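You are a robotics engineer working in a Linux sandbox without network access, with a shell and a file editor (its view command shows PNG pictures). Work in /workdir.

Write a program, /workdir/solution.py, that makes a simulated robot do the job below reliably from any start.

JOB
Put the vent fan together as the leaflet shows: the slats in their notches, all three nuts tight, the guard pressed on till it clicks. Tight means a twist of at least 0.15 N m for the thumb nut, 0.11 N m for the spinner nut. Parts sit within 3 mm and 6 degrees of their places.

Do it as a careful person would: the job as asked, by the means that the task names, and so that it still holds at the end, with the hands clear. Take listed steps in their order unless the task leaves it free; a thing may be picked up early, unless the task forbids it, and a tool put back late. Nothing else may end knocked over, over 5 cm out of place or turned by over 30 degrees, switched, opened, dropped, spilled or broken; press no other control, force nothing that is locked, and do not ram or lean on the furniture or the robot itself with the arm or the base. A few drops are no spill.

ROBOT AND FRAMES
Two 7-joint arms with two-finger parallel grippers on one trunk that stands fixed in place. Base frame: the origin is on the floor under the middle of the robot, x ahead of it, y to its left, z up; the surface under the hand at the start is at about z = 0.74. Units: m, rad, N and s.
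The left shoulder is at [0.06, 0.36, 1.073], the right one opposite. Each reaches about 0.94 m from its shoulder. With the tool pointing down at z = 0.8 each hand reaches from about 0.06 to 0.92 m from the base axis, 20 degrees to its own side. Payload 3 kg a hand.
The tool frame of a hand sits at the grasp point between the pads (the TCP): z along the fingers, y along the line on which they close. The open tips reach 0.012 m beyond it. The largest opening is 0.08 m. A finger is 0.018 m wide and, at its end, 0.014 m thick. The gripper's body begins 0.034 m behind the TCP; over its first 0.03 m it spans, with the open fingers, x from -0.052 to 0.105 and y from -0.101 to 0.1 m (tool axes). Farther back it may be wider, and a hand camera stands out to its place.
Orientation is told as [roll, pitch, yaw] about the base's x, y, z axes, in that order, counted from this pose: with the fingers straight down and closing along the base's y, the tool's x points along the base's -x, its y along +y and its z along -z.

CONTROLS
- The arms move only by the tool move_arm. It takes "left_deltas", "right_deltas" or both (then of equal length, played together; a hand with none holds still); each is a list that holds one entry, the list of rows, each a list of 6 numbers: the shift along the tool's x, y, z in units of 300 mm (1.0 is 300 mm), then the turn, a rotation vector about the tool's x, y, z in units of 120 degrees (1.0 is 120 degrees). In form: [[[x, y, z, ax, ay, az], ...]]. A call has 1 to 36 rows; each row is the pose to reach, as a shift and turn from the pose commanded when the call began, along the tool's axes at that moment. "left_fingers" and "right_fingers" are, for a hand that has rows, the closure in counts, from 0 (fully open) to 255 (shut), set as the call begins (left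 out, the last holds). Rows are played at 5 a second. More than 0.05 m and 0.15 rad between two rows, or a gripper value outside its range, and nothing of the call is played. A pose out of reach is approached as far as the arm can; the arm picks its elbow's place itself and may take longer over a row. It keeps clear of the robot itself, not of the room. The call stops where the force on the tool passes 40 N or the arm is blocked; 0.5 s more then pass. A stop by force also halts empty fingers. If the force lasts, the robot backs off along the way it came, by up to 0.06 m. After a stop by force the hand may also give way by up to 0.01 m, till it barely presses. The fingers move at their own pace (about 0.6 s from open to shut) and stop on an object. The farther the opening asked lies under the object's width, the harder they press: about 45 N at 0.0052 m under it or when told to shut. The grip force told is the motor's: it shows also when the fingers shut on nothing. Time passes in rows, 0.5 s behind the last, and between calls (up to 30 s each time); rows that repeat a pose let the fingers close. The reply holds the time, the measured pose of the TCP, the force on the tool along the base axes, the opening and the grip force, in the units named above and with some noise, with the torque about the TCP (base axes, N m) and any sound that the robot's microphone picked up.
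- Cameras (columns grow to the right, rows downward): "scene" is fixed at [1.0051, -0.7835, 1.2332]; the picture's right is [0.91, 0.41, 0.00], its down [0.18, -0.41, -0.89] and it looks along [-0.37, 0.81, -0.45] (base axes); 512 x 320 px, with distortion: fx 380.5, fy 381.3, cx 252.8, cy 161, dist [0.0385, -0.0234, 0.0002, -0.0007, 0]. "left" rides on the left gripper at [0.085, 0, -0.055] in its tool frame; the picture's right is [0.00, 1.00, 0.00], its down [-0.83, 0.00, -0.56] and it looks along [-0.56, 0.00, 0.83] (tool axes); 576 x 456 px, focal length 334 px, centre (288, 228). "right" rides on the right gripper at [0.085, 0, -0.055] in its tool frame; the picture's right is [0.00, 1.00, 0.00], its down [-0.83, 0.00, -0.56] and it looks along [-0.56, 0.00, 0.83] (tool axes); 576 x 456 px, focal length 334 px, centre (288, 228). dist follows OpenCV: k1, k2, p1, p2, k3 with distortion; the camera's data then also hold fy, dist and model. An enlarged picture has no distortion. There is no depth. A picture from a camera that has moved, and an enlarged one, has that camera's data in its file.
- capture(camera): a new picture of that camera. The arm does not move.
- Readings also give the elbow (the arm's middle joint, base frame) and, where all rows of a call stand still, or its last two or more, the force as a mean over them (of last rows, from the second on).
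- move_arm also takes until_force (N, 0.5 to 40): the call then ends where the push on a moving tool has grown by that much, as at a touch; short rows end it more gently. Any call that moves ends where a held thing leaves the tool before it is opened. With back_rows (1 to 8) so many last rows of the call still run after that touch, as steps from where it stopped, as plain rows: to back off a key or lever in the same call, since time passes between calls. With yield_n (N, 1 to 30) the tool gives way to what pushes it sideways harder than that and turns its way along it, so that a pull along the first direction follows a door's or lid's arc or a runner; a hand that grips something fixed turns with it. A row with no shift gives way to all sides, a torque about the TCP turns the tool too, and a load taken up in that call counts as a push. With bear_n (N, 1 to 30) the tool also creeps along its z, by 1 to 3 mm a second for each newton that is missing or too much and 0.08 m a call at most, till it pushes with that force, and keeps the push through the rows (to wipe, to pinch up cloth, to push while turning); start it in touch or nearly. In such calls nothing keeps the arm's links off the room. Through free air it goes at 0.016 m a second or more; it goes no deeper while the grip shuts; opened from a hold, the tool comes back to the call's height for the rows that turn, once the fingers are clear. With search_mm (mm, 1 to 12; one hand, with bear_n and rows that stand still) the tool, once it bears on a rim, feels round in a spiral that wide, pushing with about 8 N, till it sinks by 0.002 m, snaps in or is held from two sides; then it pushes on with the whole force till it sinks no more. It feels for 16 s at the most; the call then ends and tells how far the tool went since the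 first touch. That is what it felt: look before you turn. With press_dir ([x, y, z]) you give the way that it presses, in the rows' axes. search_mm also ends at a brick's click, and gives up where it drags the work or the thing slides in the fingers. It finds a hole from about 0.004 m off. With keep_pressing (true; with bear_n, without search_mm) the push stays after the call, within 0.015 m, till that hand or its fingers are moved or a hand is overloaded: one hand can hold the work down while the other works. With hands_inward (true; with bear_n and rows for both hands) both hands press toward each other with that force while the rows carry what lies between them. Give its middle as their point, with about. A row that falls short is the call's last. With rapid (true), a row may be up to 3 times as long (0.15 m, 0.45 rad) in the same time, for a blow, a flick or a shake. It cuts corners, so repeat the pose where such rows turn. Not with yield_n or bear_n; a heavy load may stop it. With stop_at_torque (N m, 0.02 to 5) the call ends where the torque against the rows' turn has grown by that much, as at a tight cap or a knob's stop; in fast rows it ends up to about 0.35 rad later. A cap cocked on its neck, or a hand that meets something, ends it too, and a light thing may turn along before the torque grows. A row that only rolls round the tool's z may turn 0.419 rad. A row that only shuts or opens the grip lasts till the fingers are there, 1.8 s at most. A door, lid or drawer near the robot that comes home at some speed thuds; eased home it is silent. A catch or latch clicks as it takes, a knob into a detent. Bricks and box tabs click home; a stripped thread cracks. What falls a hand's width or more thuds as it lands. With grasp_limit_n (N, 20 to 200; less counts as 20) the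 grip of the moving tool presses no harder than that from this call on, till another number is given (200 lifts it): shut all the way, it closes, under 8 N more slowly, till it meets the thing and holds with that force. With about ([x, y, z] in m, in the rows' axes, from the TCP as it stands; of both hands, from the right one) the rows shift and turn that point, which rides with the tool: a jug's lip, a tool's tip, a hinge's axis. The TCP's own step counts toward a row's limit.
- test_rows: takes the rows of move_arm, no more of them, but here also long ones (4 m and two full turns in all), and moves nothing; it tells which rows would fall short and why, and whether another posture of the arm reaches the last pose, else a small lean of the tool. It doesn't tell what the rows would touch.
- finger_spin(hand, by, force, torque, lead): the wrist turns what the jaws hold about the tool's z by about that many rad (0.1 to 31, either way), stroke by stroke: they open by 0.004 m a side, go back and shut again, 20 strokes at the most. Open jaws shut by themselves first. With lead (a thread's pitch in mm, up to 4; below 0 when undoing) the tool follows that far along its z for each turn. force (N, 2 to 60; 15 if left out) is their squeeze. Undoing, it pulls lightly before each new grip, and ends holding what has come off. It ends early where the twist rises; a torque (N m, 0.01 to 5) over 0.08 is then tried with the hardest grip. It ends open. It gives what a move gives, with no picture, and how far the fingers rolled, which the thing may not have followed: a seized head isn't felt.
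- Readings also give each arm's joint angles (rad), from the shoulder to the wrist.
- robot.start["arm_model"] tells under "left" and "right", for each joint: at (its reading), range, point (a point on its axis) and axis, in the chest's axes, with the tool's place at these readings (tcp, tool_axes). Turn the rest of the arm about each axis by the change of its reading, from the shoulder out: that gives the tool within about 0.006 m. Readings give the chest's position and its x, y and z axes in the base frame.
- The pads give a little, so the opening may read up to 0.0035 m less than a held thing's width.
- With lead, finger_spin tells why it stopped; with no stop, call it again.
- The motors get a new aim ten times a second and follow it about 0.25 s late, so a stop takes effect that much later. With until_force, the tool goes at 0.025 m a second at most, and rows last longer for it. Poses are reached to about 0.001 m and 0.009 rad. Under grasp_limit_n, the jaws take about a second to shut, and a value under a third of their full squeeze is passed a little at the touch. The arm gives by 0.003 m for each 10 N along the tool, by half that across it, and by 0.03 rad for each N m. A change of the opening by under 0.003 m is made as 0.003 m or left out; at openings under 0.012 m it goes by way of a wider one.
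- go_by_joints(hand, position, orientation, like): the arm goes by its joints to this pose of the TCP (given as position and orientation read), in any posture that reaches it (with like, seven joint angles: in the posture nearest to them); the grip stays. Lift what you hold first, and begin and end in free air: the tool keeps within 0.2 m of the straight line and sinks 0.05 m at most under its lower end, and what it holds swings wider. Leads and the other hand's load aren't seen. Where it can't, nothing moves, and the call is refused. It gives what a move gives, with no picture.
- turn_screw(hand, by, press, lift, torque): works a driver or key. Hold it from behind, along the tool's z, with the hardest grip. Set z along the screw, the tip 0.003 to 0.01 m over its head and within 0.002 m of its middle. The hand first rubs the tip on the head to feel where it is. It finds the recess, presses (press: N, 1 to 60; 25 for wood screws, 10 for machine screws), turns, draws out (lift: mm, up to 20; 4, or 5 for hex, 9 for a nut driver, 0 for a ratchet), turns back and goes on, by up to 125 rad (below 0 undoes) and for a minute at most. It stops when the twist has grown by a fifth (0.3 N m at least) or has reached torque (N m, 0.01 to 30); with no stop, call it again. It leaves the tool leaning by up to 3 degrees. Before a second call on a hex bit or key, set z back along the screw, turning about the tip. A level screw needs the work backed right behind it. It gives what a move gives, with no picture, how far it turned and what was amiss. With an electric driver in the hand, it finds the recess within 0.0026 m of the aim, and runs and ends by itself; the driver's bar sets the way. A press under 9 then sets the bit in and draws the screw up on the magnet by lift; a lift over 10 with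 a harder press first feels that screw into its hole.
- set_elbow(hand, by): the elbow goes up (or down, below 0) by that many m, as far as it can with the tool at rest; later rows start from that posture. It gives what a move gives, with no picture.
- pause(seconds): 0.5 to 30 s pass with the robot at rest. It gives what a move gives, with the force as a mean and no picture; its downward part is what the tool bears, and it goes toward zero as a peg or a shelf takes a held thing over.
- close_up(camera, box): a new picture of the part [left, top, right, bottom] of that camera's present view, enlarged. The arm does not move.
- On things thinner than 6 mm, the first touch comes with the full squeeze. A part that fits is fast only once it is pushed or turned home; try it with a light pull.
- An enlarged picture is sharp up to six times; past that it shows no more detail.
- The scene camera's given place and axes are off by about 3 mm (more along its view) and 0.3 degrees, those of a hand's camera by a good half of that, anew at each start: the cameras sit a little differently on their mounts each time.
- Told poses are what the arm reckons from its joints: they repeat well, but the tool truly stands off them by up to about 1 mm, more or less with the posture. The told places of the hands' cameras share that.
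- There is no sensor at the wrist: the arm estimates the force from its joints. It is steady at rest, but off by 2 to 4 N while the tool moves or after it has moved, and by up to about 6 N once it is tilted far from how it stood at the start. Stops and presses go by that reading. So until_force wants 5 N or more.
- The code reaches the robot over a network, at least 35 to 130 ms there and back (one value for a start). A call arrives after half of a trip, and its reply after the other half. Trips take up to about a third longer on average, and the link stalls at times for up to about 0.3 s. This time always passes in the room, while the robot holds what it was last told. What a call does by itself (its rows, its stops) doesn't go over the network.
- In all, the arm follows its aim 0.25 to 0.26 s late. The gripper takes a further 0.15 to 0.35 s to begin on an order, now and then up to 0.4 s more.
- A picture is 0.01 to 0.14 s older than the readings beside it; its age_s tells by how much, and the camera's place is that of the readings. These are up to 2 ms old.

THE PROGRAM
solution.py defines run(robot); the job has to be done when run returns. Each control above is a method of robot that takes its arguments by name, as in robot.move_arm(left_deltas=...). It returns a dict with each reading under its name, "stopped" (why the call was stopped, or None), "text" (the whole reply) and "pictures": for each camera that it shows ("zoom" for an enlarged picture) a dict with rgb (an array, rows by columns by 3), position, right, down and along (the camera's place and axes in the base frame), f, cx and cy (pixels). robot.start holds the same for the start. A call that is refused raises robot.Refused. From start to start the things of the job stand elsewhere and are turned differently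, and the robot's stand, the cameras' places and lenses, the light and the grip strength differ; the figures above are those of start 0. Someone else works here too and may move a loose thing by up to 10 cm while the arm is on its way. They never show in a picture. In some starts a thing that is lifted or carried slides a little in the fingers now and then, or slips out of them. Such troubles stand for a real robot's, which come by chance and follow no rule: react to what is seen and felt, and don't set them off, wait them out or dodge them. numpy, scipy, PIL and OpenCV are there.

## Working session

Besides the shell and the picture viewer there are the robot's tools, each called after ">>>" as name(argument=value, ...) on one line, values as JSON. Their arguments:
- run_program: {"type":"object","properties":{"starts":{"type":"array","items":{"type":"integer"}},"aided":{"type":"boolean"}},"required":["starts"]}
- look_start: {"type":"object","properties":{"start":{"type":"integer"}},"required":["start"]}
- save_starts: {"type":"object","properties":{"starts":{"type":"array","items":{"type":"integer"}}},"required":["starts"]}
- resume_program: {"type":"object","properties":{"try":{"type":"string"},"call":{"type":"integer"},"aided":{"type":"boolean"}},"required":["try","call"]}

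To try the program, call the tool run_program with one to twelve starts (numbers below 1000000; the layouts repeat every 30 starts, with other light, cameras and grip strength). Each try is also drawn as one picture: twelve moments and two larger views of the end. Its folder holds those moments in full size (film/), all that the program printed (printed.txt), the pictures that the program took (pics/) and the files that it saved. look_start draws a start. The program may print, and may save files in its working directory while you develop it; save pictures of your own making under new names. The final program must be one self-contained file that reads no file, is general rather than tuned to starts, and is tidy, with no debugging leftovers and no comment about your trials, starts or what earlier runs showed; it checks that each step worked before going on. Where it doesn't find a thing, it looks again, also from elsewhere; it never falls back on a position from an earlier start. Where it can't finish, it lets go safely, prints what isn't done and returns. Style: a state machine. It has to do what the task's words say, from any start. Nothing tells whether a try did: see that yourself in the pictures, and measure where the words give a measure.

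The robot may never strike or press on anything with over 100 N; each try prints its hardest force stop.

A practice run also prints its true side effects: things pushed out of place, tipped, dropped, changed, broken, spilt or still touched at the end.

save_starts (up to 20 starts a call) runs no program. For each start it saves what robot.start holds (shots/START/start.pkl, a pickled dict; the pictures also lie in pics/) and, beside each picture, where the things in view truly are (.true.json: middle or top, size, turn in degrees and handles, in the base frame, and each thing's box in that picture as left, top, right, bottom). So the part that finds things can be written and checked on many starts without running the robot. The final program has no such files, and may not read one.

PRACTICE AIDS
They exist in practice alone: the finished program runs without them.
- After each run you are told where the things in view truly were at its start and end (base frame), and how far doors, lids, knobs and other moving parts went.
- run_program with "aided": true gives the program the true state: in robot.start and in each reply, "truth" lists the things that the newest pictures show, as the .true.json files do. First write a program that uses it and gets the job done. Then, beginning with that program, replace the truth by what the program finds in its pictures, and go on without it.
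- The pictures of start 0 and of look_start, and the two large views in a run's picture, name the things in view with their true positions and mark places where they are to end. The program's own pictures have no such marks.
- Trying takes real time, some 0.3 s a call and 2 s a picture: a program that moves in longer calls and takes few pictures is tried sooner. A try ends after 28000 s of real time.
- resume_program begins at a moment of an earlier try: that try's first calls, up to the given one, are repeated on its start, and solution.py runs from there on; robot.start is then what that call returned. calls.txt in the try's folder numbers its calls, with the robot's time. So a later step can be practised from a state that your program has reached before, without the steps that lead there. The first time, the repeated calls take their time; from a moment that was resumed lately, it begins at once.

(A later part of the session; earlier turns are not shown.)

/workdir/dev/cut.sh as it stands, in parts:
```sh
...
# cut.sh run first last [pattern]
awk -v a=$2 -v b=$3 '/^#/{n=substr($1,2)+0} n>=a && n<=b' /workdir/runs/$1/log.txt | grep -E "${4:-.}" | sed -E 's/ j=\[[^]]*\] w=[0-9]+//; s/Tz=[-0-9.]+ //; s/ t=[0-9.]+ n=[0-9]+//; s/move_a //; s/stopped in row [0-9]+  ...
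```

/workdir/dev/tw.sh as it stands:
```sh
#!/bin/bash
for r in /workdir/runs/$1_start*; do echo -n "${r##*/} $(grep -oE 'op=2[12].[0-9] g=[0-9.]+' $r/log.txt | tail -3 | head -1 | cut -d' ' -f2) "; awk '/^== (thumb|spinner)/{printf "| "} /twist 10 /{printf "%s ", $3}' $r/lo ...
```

```bash
cd /workdir && python dev/dig.py 045; dev/tw.sh 045
```

```text
045_start130 housing: right arm was stopped: held thing left tool | Done.
045_start131 Done.
045_start132 Done.
045_start133 Done.
045_start134 slats: slat has slid in fingers | Done.
045_start135 housing: housing has slid in fingers | Done.
045_start136 Done.
045_start138 guard: guard has moved | Done.
045_start139 thumb_nut: left fingers met frame's corner x9 | Not done: thumb_nut, wheel, spinner, guard, finish
045_start141 Done.
045_start130 g=38.8 | -0.08 -0.09 0.06 0.23 0.39 | | -0.14 0.16 0.07 0.20 0.05 0.54 0.39 | 0.05 0.15 0.18 0.25 
045_start131 g=36.8 | 0.05 0.19 0.15 0.35 -0.05 0.21 0.50 | | 0.06 0.10 0.39 0.11 0.10 0.30 | 0.09 0.13 0.16 0.32 0.27 
045_start132 g=27.9 | 0.10 0.30 0.17 0.26 | | 0.07 0.32 0.23 | 0.11 0.11 0.25 0.16 0.25 
045_start133 g=36.1 | 0.08 0.26 0.13 0.10 0.37 | | -0.08 0.06 0.05 0.13 0.28 0.30 | 0.08 0.19 0.26 
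045_start134 g=29.8 | 0.17 0.22 0.29 0.40 | | -0.06 -0.13 0.14 0.20 0.28 0.50 | 0.08 0.14 0.28 0.14 0.09 0.13 0.27 
045_start135 g=36.8 | -0.08 0.27 0.39 | | -0.07 0.13 0.21 0.26 0.31 | 0.09 0.19 0.20 
045_start136 g=38.0 | 0.11 0.30 0.37 | | 0.12 0.14 0.32 0.42 | 0.07 0.15 0.12 0.22 0.25 
045_start138 g=42.8 | 0.12 0.18 0.22 0.26 0.45 | | -0.19 -0.06 0.06 0.13 0.30 0.45 | 0.07 0.13 0.21 0.18 
045_start139 g=31.9 | | -0.06 0.27 0.28 | | | | | | | | | 
045_start141 g=37.3 | 0.06 0.14 0.35 0.44 | | -0.06 0.08 0.13 0.32 0.26 | 0.06 0.12 0.21 0.14 0.20 
```

```bash
cd /workdir && n=$(grep -n ">>> thumb" runs/045_start139/log.txt | head -1 | cut -d: -f1); sed -n "$((n-32)),$((n+40))p" runs/045_start139/log.txt | sed -E 's/ w=[0-9]+//; s/ t=[0-9.]+//; s/move_a //; s/Tz=[-0-9.]+ //' | cut -c1-220
```

```text
#137 R n=15 {'right_fingers': 147} p=[818.9, -201.7, 883.1] o=[0.0, 0.1, 89.8] F=[-1.6, 0.8, 0.6] j=[-0.033, 1.007, 0.412] op=33.7 g=0.1 
#138 PIC 47 {'camera': 'right'}
   fit NUT v=[47] 818.6 -201.2 744.0 -0.0 0.0 -0.0 q=0.93 moved=[-0.2  0.7  0. ]
#139 R n=26 {'until_force': 7} p=[818.7, -201.4, 782.7] o=[0.0, 0.1, 89.8] F=[-2.5, 2.0, 1.7] j=[-0.005, 1.171, 0.37] op=33.7 g=0.1 
#140 PIC 48 {'camera': 'right'}
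   fit NUT v=[48] 818.8 -201.6 743.8 -0.0 0.0 -0.0 q=0.91 moved=[ 0.2 -0.4 -0.2]
   fit NUT v=[47, 48] 818.7 -201.0 743.4 -0.0 0.0 0.0 q=0.85 moved=[ 0.1  0.2 -0.6]
#141 R n=2  p=[818.7, -201.5, 782.7] o=[0.0, 0.1, 89.8] F=[-2.6, 2.0, 1.7] j=[-0.005, 1.171, 0.37] op=33.7 g=0.0 
#142 R n=5 {'until_force': 7} p=[818.7, -200.7, 763.5] o=[0.0, 0.1, 89.8] F=[-1.1, 0.9, 1.7] j=[0.003, 1.213, 0.361] op=33.7 g=0.1 
#143 R n=1 {'right_fingers': 255} p=[818.7, -200.6, 763.6] o=[0.0, 0.1, 89.8] F=[-0.9, 0.8, 1.5] j=[0.003, 1.213, 0.361] op=22.2 g=32.0 
#144 PIC 49 {'camera': 'right'}
   fit NUT v=[49] 818.7 -200.4 743.4 -0.1 0.0 -0.2 q=0.92 moved=[ 0.   0.6 -0. ]
#145 R n=16  p=[693.3, -6.7, 799.5] o=[0.0, -0.2, 61.1] F=[-1.2, -0.4, -0.6] j=[0.248, 0.934, 0.337] op=22.2 g=31.9 
#146 PIC 50 {'camera': 'right'}
   fit NUT v=[50] 693.2 -6.8 779.5 -0.4 -0.4 -28.9 q=0.93 moved=[-0.3 -0.4  0.2]
   fit NUT v=[50] 693.8 -5.3 776.3 -0.3 0.1 -28.9 q=0.67 moved=[ 0.4  1.1 -0. ]
   fit NUT v=[50] 693.2 -6.2 773.3 1.5 0.1 -28.9 q=0.65 moved=[-0.3  0.2 -0. ]
   fit NUT v=[50] 694.0 -7.1 770.3 0.1 -0.2 -28.9 q=0.70 moved=[ 0.5 -0.7  0.1]
#147 R n=12  p=[693.7, -7.4, 800.0] o=[-0.2, 0.0, 120.7] F=[-1.9, 1.3, 0.8] j=[0.129, 0.979, 0.501] op=22.2 g=31.8 
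#148 PIC 51 {'camera': 'right'}
   fit NUT v=[51] 693.8 -7.6 780.0 -0.7 -0.4 30.7 q=0.95 moved=[ 0.2 -0.5  0.2]
   fit NUT v=[51] 692.5 -5.5 776.8 -1.5 -0.2 30.7 q=0.76 moved=[-1.1  1.6  0. ]
   fit NUT v=[51] 693.6 -6.4 773.9 0.5 0.2 30.7 q=0.72 moved=[-0.1  0.7  0.1]
   fit NUT v=[51] 693.6 -7.0 770.8 0.4 -0.9 30.7 q=0.61 moved=[-0.   0.1  0. ]
   fit BASE v=[50, 51] 690.8 87.3 739.7 -0.0 0.0 -44.2 q=0.99 moved=[-1.2  0.6  0.6]
   fit BARE_STUD v=[50, 51] 692.3 -6.9 759.7 -0.0 0.0 -44.2 q=0.98 moved=[ 0.1 -0.9  0. ]
#149 R n=3  p=[692.4, -7.2, 794.3] o=[-0.2, 0.0, 120.7] F=[-0.3, 1.3, 0.8] j=[0.131, 0.986, 0.497] op=22.2 g=31.6 
#150 R n=3 {'until_force': 7} p=[692.3, -6.6, 785.5] o=[-0.1, 0.0, 120.7] F=[0.3, 2.3, 2.4] j=[0.138, 1.004, 0.49] op=22.2 g=32.1 ["stopped in row 3 (right hand): the force on the tool changed by as much as was asked; th
== block
#151 L n=16 {'left_fingers': 134} p=[688.6, 219.8, 797.8] o=[-0.1, -0.1, -89.1] F=[0.1, -1.4, 1.8] j=[-0.059, 0.71, 0.293] op=37.7 g=0.0 
#152 L n=2  p=[688.8, 199.5, 779.6] o=[0.0, 0.2, -89.0] F=[1.4, -1.6, 0.0] j=[-0.014, 0.759, 0.278] op=37.7 g=0.2 
#153 L n=6 {'until_force': 7} p=[689.9, 200.0, 766.2] o=[0.1, 0.2, -89.0] F=[0.5, -0.8, 3.1] j=[-0.009, 0.789, 0.269] op=37.7 g=0.2 ["stopped in row 6 (left hand): the force on the tool changed by as much as was asked; t
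>>> thumb_nut: the left fingers met something at the frame's corner
== recover
#154 L n=8  p=[688.9, 199.5, 890.1] o=[0.1, 0.2, -89.0] F=[1.5, -1.4, 2.1] j=[-0.065, 0.55, 0.346] op=37.7 g=0.1 
#155 R n=1 {'right_fingers': 152} p=[692.7, -6.9, 785.6] o=[-0.1, 0.0, 120.7] F=[0.1, 1.5, 1.8] j=[0.138, 1.004, 0.49] op=32.2 g=0.1 
#156 R n=7  p=[692.0, -6.9, 890.0] o=[-0.1, 0.0, 120.7] F=[-1.1, 1.1, 0.1] j=[0.098, 0.827, 0.552] op=32.2 g=0.2 
== thumb_nut
#157 L n=13  p=[599.6, 420.0, 1030.5] o=[-0.1, -0.1, 0.2] F=[0.3, 0.2, 1.9] j=[-0.211, 0.028, 0.101] op=37.7 g=0.1 
#158 R n=18  p=[641.0, 87.7, 980.6] o=[0.1, -0.3, -0.4] F=[0.1, -0.7, -0.5] j=[0.492, 0.681, 0.229] op=32.2 g=0.1 
#159 PIC 52 {'camera': 'right'}
   fit TUBE v=[52] 692.6 85.3 739.2 0.0 0.0 -44.2 q=1.00 moved=[ 1.7 -2.  -0.5]
   fit BASE v=[52] 693.0 84.5 739.2 0.0 0.0 -43.8 q=0.90 moved=[ 0.4 -0.9 -0.1]
   fit NUT v=[52] 695.0 -9.1 764.0 0.0 0.0 -43.8 q=0.95 moved=[-0.  -0.2  4.9]
   fit NUT v=[52] 694.9 -9.1 764.1 0.0 0.0 -43.8 q=0.95 moved=[-0.1 -0.2  2. ]
   fit NUT v=[52] 694.8 -9.0 764.3 0.0 0.0 -43.8 q=0.95 moved=[-0.2 -0.2 -0.9]
#160 R n=21 {'right_fingers': 147} p=[695.0, -8.6, 809.0] o=[0.0, -0.1, 120.9] F=[-1.8, 0.2, -0.2] j=[0.131, 0.963, 0.499] op=35.2 g=0.0 
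#161 R n=7 {'until_force': 7} p=[695.1, -9.1, 784.1] o=[0.0, -0.1, 120.9] F=[-0.9, 1.4, 1.2] j=[0.141, 1.007, 0.482] op=35.2 g=0.1 
#162 R n=1 {'right_fingers': 255} p=[695.0, -9.0, 784.0] o=[0.0, -0.1, 120.9] F=[-0.7, 1.6, 1.2] j=[0.143, 1.007, 0.48] op=22.2 g=32.0 
== block
#163 L n=16 {'left_fingers': 134} p=[689.8, 217.4, 797.9] o=[0.1, 0.1, -88.7] F=[1.8, -0.7, 2.7] j=[-0.035, 0.709, 0.271] op=37.7 g=0.0 
#164 L n=2  p=[690.1, 196.9, 779.8] o=[0.0, 0.2, -88.7] F=[1.2, -1.3, 2.3] j=[0.005, 0.759, 0.262] op=37.7 g=0.0 
#165 L n=6 {'until_force': 7} p=[690.5, 196.6, 758.2] o=[0.1, 0.1, -88.7] F=[0.9, -0.8, 4.9] j=[0.016, 0.806, 0.25] op=37.7 g=0.1 
#166 L n=1 {'left_fingers': 172} p=[690.4, 196.7, 758.2] o=[0.1, 0.1, -88.7] F=[0.6, -0.8, 5.0] j=[0.016, 0.806, 0.25] op=25.9 g=0.1 
#167 R n=3  p=[695.2, -8.8, 783.7] o=[0.0, -0.1, 60.8] F=[-1.3, 1.1, 0.8] j=[0.274, 0.96, 0.298] op=22.2 g=32.2 
#168 R n=1 {'right_fingers': 156} p=[695.2, -8.9, 783.8] o=[0.0, -0.1, 60.9] F=[-1.7, 0.9, 0.7] j=[0.274, 0.96, 0.298] op=31.1 g=0.0 
#169 R n=3  p=[694.9, -8.5, 784.1] o=[-0.1, 0.1, 121.3] F=[-1.0, -0.4, 0.5] j=[0.152, 1.004, 0.469] op=31.1 g=0.0 
#170 R n=1 {'right_fingers': 255} p=[695.2, -8.9, 783.9] o=[-0.1, 0.1, 121.1] F=[-1.5, -0.6, 0.5] j=[0.152, 1.004, 0.468] op=22.2 g=32.2 
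   twist 60 -0.01
#171 R n=3  p=[694.6, -8.9, 783.9] o=[-0.1, 0.1, 61.1] F=[-1.8, 0.6, -0.3] j=[0.264, 0.963, 0.316] op=22.2 g=31.6 
#172 R n=1 {'right_fingers': 156} p=[694.6, -8.9, 783.9] o=[-0.1, 0.1, 61.1] F=[-1.3, 1.1, -0.3] j=[0.262, 0.963, 0.316] op=31.1 g=0.1 
#173 R n=3  p=[695.5, -8.4, 783.7] o=[0.0, 0.1, 121.4] F=[-2.0, 1.1, 0.2] j=[0.141, 1.012, 0.485] op=31.1 g=0.2 
#174 R n=1 {'right_fingers': 255} p=[694.6, -8.9, 783.7] o=[0.1, 0.1, 121.2] F=[-2.2, 0.4, -0.3] j=[0.141, 1.009, 0.485] op=22.2 g=32.4 
   twist 60 0.03
#175 R n=3  p=[694.9, -8.7, 783.5] o=[0.1, 0.0, 61.1] F=[-2.2, -0.3, -1.1] j=[0.271, 0.962, 0.304] op=22.2 g=31.5 
#176 R n=1 {'right_fingers': 156} p=[694.9, -8.7, 783.6] o=[0.1, 0.0, 61.2] F=[-1.4, 0.1, -1.0] j=[0.271, 0.962, 0.305] op=31.1 g=0.0 
#177 R n=3  p=[694.7, -9.0, 783.1] o=[0.1, 0.3, 121.3] F=[-1.6, 1.0, -0.1] j=[0.15, 1.007, 0.471] op=31.1 g=0.0 
#178 R n=1 {'right_fingers': 255} p=[694.7, -8.9, 783.2] o=[0.1, 0.3, 121.2] F=[-1.9, 1.0, 0.0] j=[0.152, 1.005, 0.471] op=22.2 g=32.5 
   twist 60 0.00
#179 R n=3  p=[695.2, -8.7, 783.0] o=[0.0, -0.1, 61.2] F=[-0.6, -0.7, -0.6] j=[0.262, 0.965, 0.316] op=22.2 g=31.8 
#180 R n=1 {'right_fingers': 156} p=[695.3, -8.6, 783.3] o=[0.0, -0.1, 61.1] F=[-0.3, -0.1, -0.8] j=[0.262, 0.965, 0.318] op=31.1 g=0.1 
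#181 R n=3  p=[695.0, -8.9, 783.2] o=[0.0, 0.2, 121.4] F=[-1.4, -0.3, -1.3] j=[0.141, 1.011, 0.483] op=31.1 g=0.1 
#182 R n=1 {'right_fingers': 255} p=[695.1, -8.8, 783.3] o=[0.0, 0.2, 121.2] F=[-1.7, -0.3, -1.4] j=[0.143, 1.011, 0.482] op=22.2 g=32.2 
```

```bash
cd /workdir && ls && wc -l src/* && cat build.sh && cat src/p6_job.py
```

```text
__pycache__
build.sh
dev
mont.py
pics
runs
shots
solution.py
src
src_v1
src_v2
src_v3
src_v4
src_v5
src_v6
start0
  195 src/p1_geometry.py
  177 src/p2_shapes.py
  288 src/p3_vision.py
  160 src/p4_arm.py
  330 src/p5_bench.py
  425 src/p6_job.py
 1575 total
#!/bin/bash
# build.sh final | dev [extra.py]
cd /workdir
if [ "$1" = final ]; then cat src/p[0-9]*.py > solution.py; else cat src/p[0-9]*.py $2 dev/hook.py > solution.py; fi
python -m py_compile solution.py && wc -l solution.py


# ---------------------------------------------------------------- the job

STEPS = ("survey", "slats", "housing", "thumb_nut", "wheel", "spinner", "guard", "finish")
FRAME_YAW = -45 * DEG
PITCH, THREAD = 1 * MM, 6 * MM
PROBE = 10 * DEG
PATIENCE = 8


@dataclass(frozen=True)
class Screwing:
    """How a kind of nut is done up."""
    part: Part
    stroke: float   # the turn of one grip
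    twist: float    # N m that count as tight
    press: float    # how far the hand bears down in the last strokes, so that the table holds the fan


THUMB_SCREWING = Screwing(NUT_PART, 60 * DEG, 0.15, 0)
SPINNER_SCREWING = Screwing(SPINNER_PART, 180 * DEG, 0.11, 4 * MM)


class Job(Bench):
    """The leaflet's steps as states. Each looks, acts, and names the state that follows."""

    def __init__(self, robot):
        super().__init__(robot)
        self.tight_nuts, self.cracked = 0, False
        self.step = "survey"    # the step to go back to after a setback

    # ---- finding the way about

    def survey(self):
        """Calibrates the cameras; finds trays, leaflet and frame, and a spot to work on."""
        tries = self.misses["survey"]
        self.misses["survey"] += 1
        for arm in self.arms.values():
            x, y, z = arm.pose[:3, 3]
            arm.go(upright(x, np.clip(y, -0.42, 0.42), max(z, 1.04)), opening=WIDEST)
        for arm in self.arms.values():
            arm.go(upright(0.46 + 0.05 * (0, -1, 1)[tries % 3], arm.sign * (0.22 + 0.03 * (tries % 2)), 1.05))
        views = []
        for side, arm in self.arms.items():
            mount, support = find_mount(arm.look())
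            if support < 0.85:
                raise Setback(f"the {side} fingers aren't seen clearly")
            arm.mount = mount
            view = arm.look()
            self.trays[side] = find_tray(view)
            if self.trays[side] is None:
                raise Setback(f"the {side} tray is not in sight")
            arm.balance = find_balance(view, self.trays[side])
            views.append(arm.look())
        leaflet = find_leaflet(views, min(tray[:, 0].min() for tray in self.trays.values()))
        low, high = self.trays["right"][:, 1].max(), self.trays["left"][:, 1].min()
        frames = [pair for view in views for pair in find(FRAME, view, (0.65, (low + high) / 2), 0.24, TABLE)]
        if leaflet is None or not frames:
            raise Setback("the leaflet or the frame is not in sight")
        self.leaflet, self.work = leaflet, max(frames, key=lambda pair: pair[1])[0]
        x, y, _ = carry(leaflet, (0.133, (low + high) / 2, 0))
        self.spot = upright(x, y, TABLE, FRAME_YAW)
        return "slats"

    def on_spot(self):
        return apart(self.work, self.spot) < 10 * MM and abs(wrap(yaw_of(self.work) - yaw_of(self.spot))) < 6 * DEG

    def slide(self, arm, grips, width, gape):
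        """Slides the work to its spot and turns it there, by the grip that leaves most room."""
        self.misses["slide"] += 1
        if self.misses["slide"] > 2 * PATIENCE:
            raise Setback("the work doesn't stay on its spot")
        start, turn = self.work, wrap(yaw_of(self.spot) - yaw_of(self.work))
        shift = np.r_[self.spot[:2, 3] - start[:2, 3], 0]
        way = [pose_of(shift * share) @ start for share in np.linspace(0, 1, int(np.linalg.norm(shift) / 0.012) + 2)]
        options = []
        for angle in (turn, turn - np.sign(turn) * 2 * np.pi, turn / 2, turn / 4):
            turning = [way[-1] @ upright(0, 0, 0, a) for a in np.linspace(0, angle, int(abs(angle) / 0.1) + 2)]
            for grip in grips:
                hands = [pose @ grip for pose in way + turning]
                merit = min(self.room(arm, hand) for hand in hands) - 4 * MM * abs(wrap(turn - angle)) - MM * abs(angle)
                options.append((merit + 0.3 * MM * np.cos(arm.wrist(hands[len(hands) // 2])), grip, hands))
        _, grip, hands = max(options, key=lambda option: option[0])
        arm.travel(raised(hands[0], 0.06), gape * MM)
        if not self.sight(arm.look(), start) or apart(self.work, start) > 4 * MM:
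            raise Setback("the work isn't where it was")
        arm.go(raised(self.work @ grip, 0.055))
        if arm.lower(self.work @ grip) > 3 * MM:
            raise Setback("the fingers met something at the work")
        arm.fingers(0)
        if abs(arm.opening / MM - width) > 3.5:
            raise Setback("the fingers missed the work")
        try:
            arm.follow([at_height(hand, arm.aim[2, 3]) for hand in hands])
        finally:
            self.work = at_height(levelled(arm.pose @ inverse(grip)), start[2, 3])
        arm.fingers(gape * MM)

    def slide_frame(self):
        bars = ((69.3, 0, np.pi / 2), (-10, 68, 0), (-10, -68, 0))
        grips = [upright(x * MM, y * MM, 21 * MM, yaw + half) for x, y, yaw in bars for half in (0, np.pi)]
        self.slide(self.use("left"), grips, 22, 34)

    def slide_case(self):
        height = (HOUSING_SEAT + HOUSING_PART.hold) * MM
        grips = [upright(*self.play, height, yaw) for yaw in np.arange(0, 2 * np.pi, np.pi / 12)]
        self.slide(self.use("right"), grips, HOUSING_PART.width, HOUSING_PART.gape)

    # ---- slats and housing

    def notch(self, x):
        """The pose of a slat in the notches at x."""
        return self.work @ upright(x * MM, 0, SLAT_SEAT * MM, -np.pi / 2)

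    def feed(self, arm, x):
        """Carries the held slat over the notches at x; from the tray's front it goes low, end-on past the studs."""
        middle, goal = (raised(self.notch(place), 16 * MM) for place in (0, x))
        if self.home[0, 3] < self.work[0, 3] + 0.1:
            return self.bring(arm, goal)
        way = [self.hand_for(pose) for pose in (shifted(middle, x=-0.15), middle, goal)]
        arm.go(at_height(arm.aim, way[0][2, 3]), *way, stride=0.02)

    def sits(self, view, shape, seat, others=()):
        pose, support = fit(shape, seat, [view], lying(shape), 2 * MM, others)
        return support > (0.68 if shape is WHEEL else 0.78) and apart(pose, seat) < 2.5 * MM

    def slats(self):
        """Lays the next slat, from the label's side on."""
        view = self.locate(self.use("left"))
        if not self.on_spot():
            self.slide_frame()
            return "slats"
        empty = [x for x in NOTCHES if not self.sits(view, SLAT, self.notch(x), [(FRAME, self.work)])]
        if not empty:
            return "housing"
        arm = self.fetch(SLAT_PART, [self.notch(empty[0])], [self.notch(x) for x in NOTCHES if x not in empty])
        self.feed(arm, empty[0])
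        self.work = self.confirm(FRAME, self.work, [self.inspect(arm)])
        self.set_down(arm, self.notch(empty[0]), 14 * MM, 7.5 * MM)
        self.release(arm, 13)
        if not self.sits(self.locate(arm), SLAT, self.notch(empty[0]), [(FRAME, self.work)]):
            self.stray = SLAT_PART, self.notch(empty[0])
            raise Setback("the slat doesn't lie in its notches")
        return "slats"

    def housing(self):
        """Sets the housing over the studs."""
        self.locate(self.use("right"))
        if not self.on_spot():
            return "slats"
        goals = [self.work @ upright(0, 0, HOUSING_SEAT * MM, half) for half in (0, np.pi)]
        arm = self.fetch(HOUSING_PART, goals)
        hands = [self.hand_for(goal) for goal in goals]
        goal = goals[np.argmax([self.room(arm, hand) + MM * np.cos(arm.wrist(hand)) for hand in hands])]
        self.bring(arm, raised(goal, 20 * MM))
        self.inspect(arm)
        self.set_down(arm, goal, 17 * MM, 3 * MM)
        self.release(arm, HOUSING_PART.gape)
        view = self.overlook(arm, goal[:2, 3], 0.98)
        self.shape = TUBE
        if not self.sight(view, self.work) or not self.sits(view, HOUSING, self.on_axis(HOUSING_SEAT)):
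            self.shape, self.stray = FRAME, (HOUSING_PART, goal)
            raise Setback("the housing doesn't sit on the frame")
        return "thumb_nut"

    # ---- nuts

    def height_on_thread(self, view, shape, seat):
        """How far above its seat a nut stands on a thread; None if there is none."""
        spread = (0.4 * MM, 0.4 * MM, 3 * MM, 1e-6, 1e-6, 1e-6)
        pose, support = max((fit(shape, raised(seat, share * THREAD), [view], spread) for share in (0, 0.5, 1)),
                            key=lambda pair: pair[1])
        if support > 0.55 and apart(pose, seat) < 2.5 * MM and view.painted(shape, pose) > FAINTEST_PAINT:
            return pose[2, 3] - seat[2, 3]
        return None

    def regrip(self, screwing, seat, height, yaw):
        """Grips a nut that stands on its thread."""
        arm, part = self.right, screwing.part
        hand = upright(*seat[:2, 3], seat[2, 3] + height + part.hold * MM, yaw)
        arm.travel(raised(hand, 25 * MM), part.gape * MM)
        self.descend(arm, part, hand)
        arm.fingers(0)

    def stroke(self, screwing, angle, back, press=0.0):
        """Turns the gripped nut, lets go, turns back and grips anew; gives the twist that the nut bore at the end."""
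        arm, part = self.right, screwing.part
        if not part.fills(arm):
            raise Setback(f"the fingers have lost the {part.name}")
        arm.roll(-angle, PITCH * angle / (2 * np.pi), press)
        bearing = arm.reading("ft_torque")[2]
        arm.fingers(31 * MM)
        twist = bearing - arm.reading("ft_torque")[2]
        arm.roll(back, press=-press)
        arm.fingers(0)
        return twist

    def screw(self, screwing, height):
        """Runs the gripped nut down by about this height, then goes on in short strokes till it bears its twist.

        The short strokes follow on from each other, so that the fingers come off a corner of the nut onto a flat.
        """
        turn = 2 * np.pi * height / PITCH - 60 * DEG
        while turn > PROBE:
            angle = min(turn, screwing.stroke)
            self.stroke(screwing, angle, angle)
            turn -= angle
        tight = 0
        for bout in range(18):
            if bout > 4:
                self.stroke(screwing, 60 * DEG, 60 * DEG)
            for back in (0, 0, 3 * PROBE):
                tight += self.stroke(screwing, PROBE, back, screwing.press) > 1.5 * screwing.twist
                if tight == 2:
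                    return self.clear_hands()
        raise Setback(f"the {screwing.part.name} doesn't come tight")

    def stud(self, sign=-1):
        """The seat of the nut on the right-hand stud (or on the left-hand one)."""
        studs = [self.work @ upright(side * STUD * MM, -side * STUD * MM, NUT_SEAT * MM) for side in (-1, 1)]
        return max(studs, key=lambda stud: sign * stud[1, 3])

    def facing(self):
        """The yaw at which a hand on the right-hand stud faces the tube."""
        x, y = self.work[:2, 3] - self.stud()[:2, 3]
        return np.arctan2(y, x)

    def block(self):
        """Sets the left fingers either side of the frame's left corner, so that the frame cannot turn."""
        hand = shifted(upright(*self.work[:2, 3], self.work[2, 3] + 19 * MM, self.facing() + np.pi), x=-112 * MM)
        self.left.travel(shifted(hand, x=-20 * MM, z=40 * MM), 38 * MM)
        self.left.go(raised(hand, 22 * MM))
        if self.left.lower(hand) > 3 * MM:
            raise Setback("the left fingers met something at the frame's corner")
        self.left.fingers(26 * MM)

    def thumb_nut(self):
        """Turns a stud to the right-hand side, sets a thumb nut on it and does that up."""
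        arm = self.use("right")
        view = self.locate(arm)
        if not self.on_spot():
            self.slide_case()
            return "thumb_nut"
        yaws = [self.facing() + side * THUMB_SCREWING.stroke / 2 for side in (-1, 1)]
        height = self.height_on_thread(view, NUT, self.stud())
        if height is None:
            self.fetch(NUT_PART, built_in=[self.stud(1)])
            views = []
            for yaw in yaws:
                self.bring(arm, self.turned_for(raised(self.stud(), 20 * MM), yaw))
                views.append(self.inspect(arm))
            self.work = self.confirm(BASE, self.work, views, [(TUBE, self.on_axis(0))])
            stud, _ = self.measure(BARE_STUD, self.stud(), views, (1 * MM, 1 * MM, 1e-6, 1e-6, 1e-6, 1e-6))
            self.set_down(arm, self.turned_for(raised(stud, THREAD), yaws[1]), 8 * MM, 2 * MM)
            self.load, height = None, THREAD
        else:
            self.regrip(THUMB_SCREWING, self.stud(), height, yaws[1])
            height -= 1.5 * MM
        self.block()
        self.screw(THUMB_SCREWING, height)
        height = self.height_on_thread(self.locate(self.use("right")), NUT, self.stud())
        if height is None or height > 2.5 * MM:
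            raise Setback("the thumb nut isn't down")
        self.tight_nuts += 1
        if self.tight_nuts == 2:
            return "wheel"
        self.spot = self.spot @ upright(0, 0, 0, np.pi)
        return "thumb_nut"

    # ---- what goes on the shaft and the tube

    def over_tube(self, part, yaw, others=()):
        """Fetches a part and holds it over the shaft; gives its pose there at the height of the frame's underside."""
        arm = self.fetch(part)
        self.bring(arm, self.turned_for(at_height(self.on_axis(0), OVER_TUBE), yaw))
        view = self.inspect(arm)
        if part is GUARD_PART:
            self.work = self.confirm(BASE, self.work, [view], [(TUBE, self.on_axis(0)), (CAPPED, self.on_axis(15))])
            return self.turned_for(self.on_axis(0), yaw)
        housing = self.confirm(HOUSING, self.on_axis(HOUSING_SEAT), [view], others)
        return self.turned_for(raised(housing, -HOUSING_SEAT * MM), yaw)

    def wheel(self):
        """Slips the fan wheel onto the shaft."""
        arm = self.use("left")
        if self.sits(self.locate(arm), WHEEL, self.on_axis(WHEEL_SEAT), [(TUBE, self.on_axis(0))]):
            return "spinner"
        self.set_down(arm, raised(self.over_tube(WHEEL_PART, 0), WHEEL_SEAT * MM), 36 * MM, 2.5 * MM)
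        self.release(arm, 38)
        return "wheel"

    def spinner(self):
        """Sets the spinner nut on the shaft and does it up."""
        arm, yaw = self.use("right"), 170 * DEG
        height = self.height_on_thread(self.locate(arm), SPINNER, self.on_axis(SPINNER_SEAT))
        if height is None:
            axis = self.over_tube(SPINNER_PART, yaw, [(WHEEL, self.on_axis(WHEEL_SEAT))])
            self.set_down(arm, raised(axis, SPINNER_SEAT * MM + THREAD), 8 * MM, 2 * MM)
            self.load, height = None, THREAD
        else:
            self.regrip(SPINNER_SCREWING, self.on_axis(SPINNER_SEAT), height, yaw)
            height -= 1.5 * MM
        self.screw(SPINNER_SCREWING, height)
        height = self.height_on_thread(self.locate(arm), SPINNER, self.on_axis(SPINNER_SEAT))
        if height is None or height > 2.5 * MM:
            raise Setback("the spinner nut isn't down")
        return "guard"

    def guard(self):
        """Sets the guard on the tube and presses till it clicks."""
        arm = self.use("left")
        self.locate(arm)
        seat = raised(self.over_tube(GUARD_PART, 0), GUARD_SEAT * MM)
        self.cracked |= self.link.heard("crack")
        self.link.sounds.clear()
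        self.set_down(arm, seat, 14 * MM, 4 * MM)
        for _ in range(3):
            arm.press([arm.aim] * 15, 30)
            if self.link.heard("snap", "click"):
                self.release(arm, GUARD_PART.gape)
                self.shape = CAPPED
                return "finish"
        raise Setback("the guard doesn't click")

    def finish(self):
        """Checks that the guard sits, and takes the hands away."""
        self.locate(self.use("left"))
        self.park(self.left)
        print("Not done: a thread has cracked." if self.cracked else "Done.")

    # ---- after a setback

    def recover(self):
        """Lays a held part back, notes a lost one, and lifts the hands."""
        if self.load:
            part, arm = self.load.part, self.arms[self.load.part.side]
            arm.fingers(0)
            if part.fills(arm):
                self.put_back(arm)
            else:
                self.stray, self.load = (part, arm.pose), None
        self.clear_hands()
        return "retrieve" if self.stray else "slats" if self.step == "housing" else self.step

    def retrieve(self):
        """Looks for a part that has gone astray, and takes it up to lay it back on its tray."""
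        part, place = self.stray
        shape = STRAY_SLAT if part.name == "slat" else part.shape
        arm, tray, work = self.use(part.side), self.trays[part.side].mean(0), self.work[:2, 3]
        if self.home is None or not shape.period:
            self.home = self.vacancy(arm)
        floors = TABLE + MM * np.array([2, 14, 26] + [40, 56, 70, 84] * (shape is not STRAY_SLAT))
        aside = 0.04 * np.array([np.sin(self.misses[part.name]), np.cos(self.misses[part.name])])
        for centre in (place[:2, 3], (tray + work) / 2, tray, work):
            views = [self.overlook(arm, centre + side * aside, 0.98) for side in (-1, 1)]
            for pose, _ in find_askew(shape, views, centre, 0.12, floors):
                if all(np.linalg.norm(shape.middle(pose) - shape.middle(fellow)) > 8 * MM for fellow in self.fellows):
                    self.stray = part, pose
                    if shape is STRAY_SLAT and overturned(pose):
                        self.turn_over(pose, views)
                    else:
                        self.pick(arm, SLAT_PART if shape is STRAY_SLAT else part, pose, views)
                        arm.rise(20 * MM)
                    return "recover"
        self.stray = None
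        return "recover"

    def turn_over(self, pose, views):
        """Takes a slat that lies on its side or back by a pin, and holds it out to the right hand."""
        left, right, axle = self.left, self.right, pose_of((0, 0, 4.5 * MM))
        unroll = axle @ posed((0, 0, 0), (-angles_of(pose)[0], 0, 0)) @ inverse(axle)
        pins = [upright(0, 0, PIN_PART.hold * MM, yaw) @ pose_of((-66.5 * MM, 0, 0)) for yaw in (0, np.pi)]
        pins.sort(key=lambda pin: self.cramped(PIN_PART, pose @ unroll @ pin) - self.room(left, pose @ unroll @ pin))
        pin = pins[self.misses["slat"] // 2 % 2]
        grip = unroll @ pin
        self.seize(left, PIN_PART, self.approach(left, PIN_PART, pose, grip, ASKEW, views), grip, 3 * MM)
        self.load.pose = inverse(pin)
        left.travel(upright(self.spot[0, 3], 0.03, 0.96, -np.pi / 2))
        ready = posed(carry(left.pose, (172 * MM, 0, -8.5 * MM)), (np.pi / 2, 0, 0))
        right.go(ready, opening=40 * MM)
        try:
            self.roll_upright(left.pose @ inverse(grip))
        finally:
            right.fingers(40 * MM)
            right.advance(-60 * MM)
            right.roll(right.within_wrist(step_between(right.aim, ready)[5]))
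            self.park(right)

    def roll_upright(self, pose):
        """The right hand takes the held slat's free end and rolls it upright; the left takes it anew by its ridge."""
        left, right = self.left, self.right
        turn = right.within_wrist(np.arctan2(-pose[0, 2], pose[2, 2]))
        right.roll(turn)
        right.advance(60 * MM)
        right.fingers(0)
        if abs(right.opening - 9.5 * MM) > 3 * MM:
            raise Setback("the right fingers missed the slat")
        held = inverse(right.aim) @ pose
        self.release(left, PIN_PART.gape)
        left.go(raised(left.aim, 0.1))
        right.roll(-turn)
        pose = levelled(right.aim @ held)
        grip = upright(0, 0, SLAT_PART.hold * MM, yaw_of(left.aim) - yaw_of(pose)) @ pose_of((-20 * MM, 0, 0))
        self.seize(left, SLAT_PART, self.approach(left, SLAT_PART, pose, grip, ASKEW), grip)

    def give_up(self):
        """Says what is left to do, lays a held part back and lifts the hands."""
        print("Not done:", ", ".join(STEPS[STEPS.index(self.step):]))
        for wind_up in (self.recover, self.clear_hands):
            with suppress(Setback):
                wind_up()


def run(robot):
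    job, state, setbacks = Job(robot), STEPS[0], Counter()
    while state:
        if state in STEPS:
            job.step = state
        try:
            state = getattr(job, state)()
        except Setback as setback:
            print(f"{state}: {setback}")
            setbacks[job.step] += 1
            state = "recover" if setbacks[job.step] <= PATIENCE else "give_up"
```

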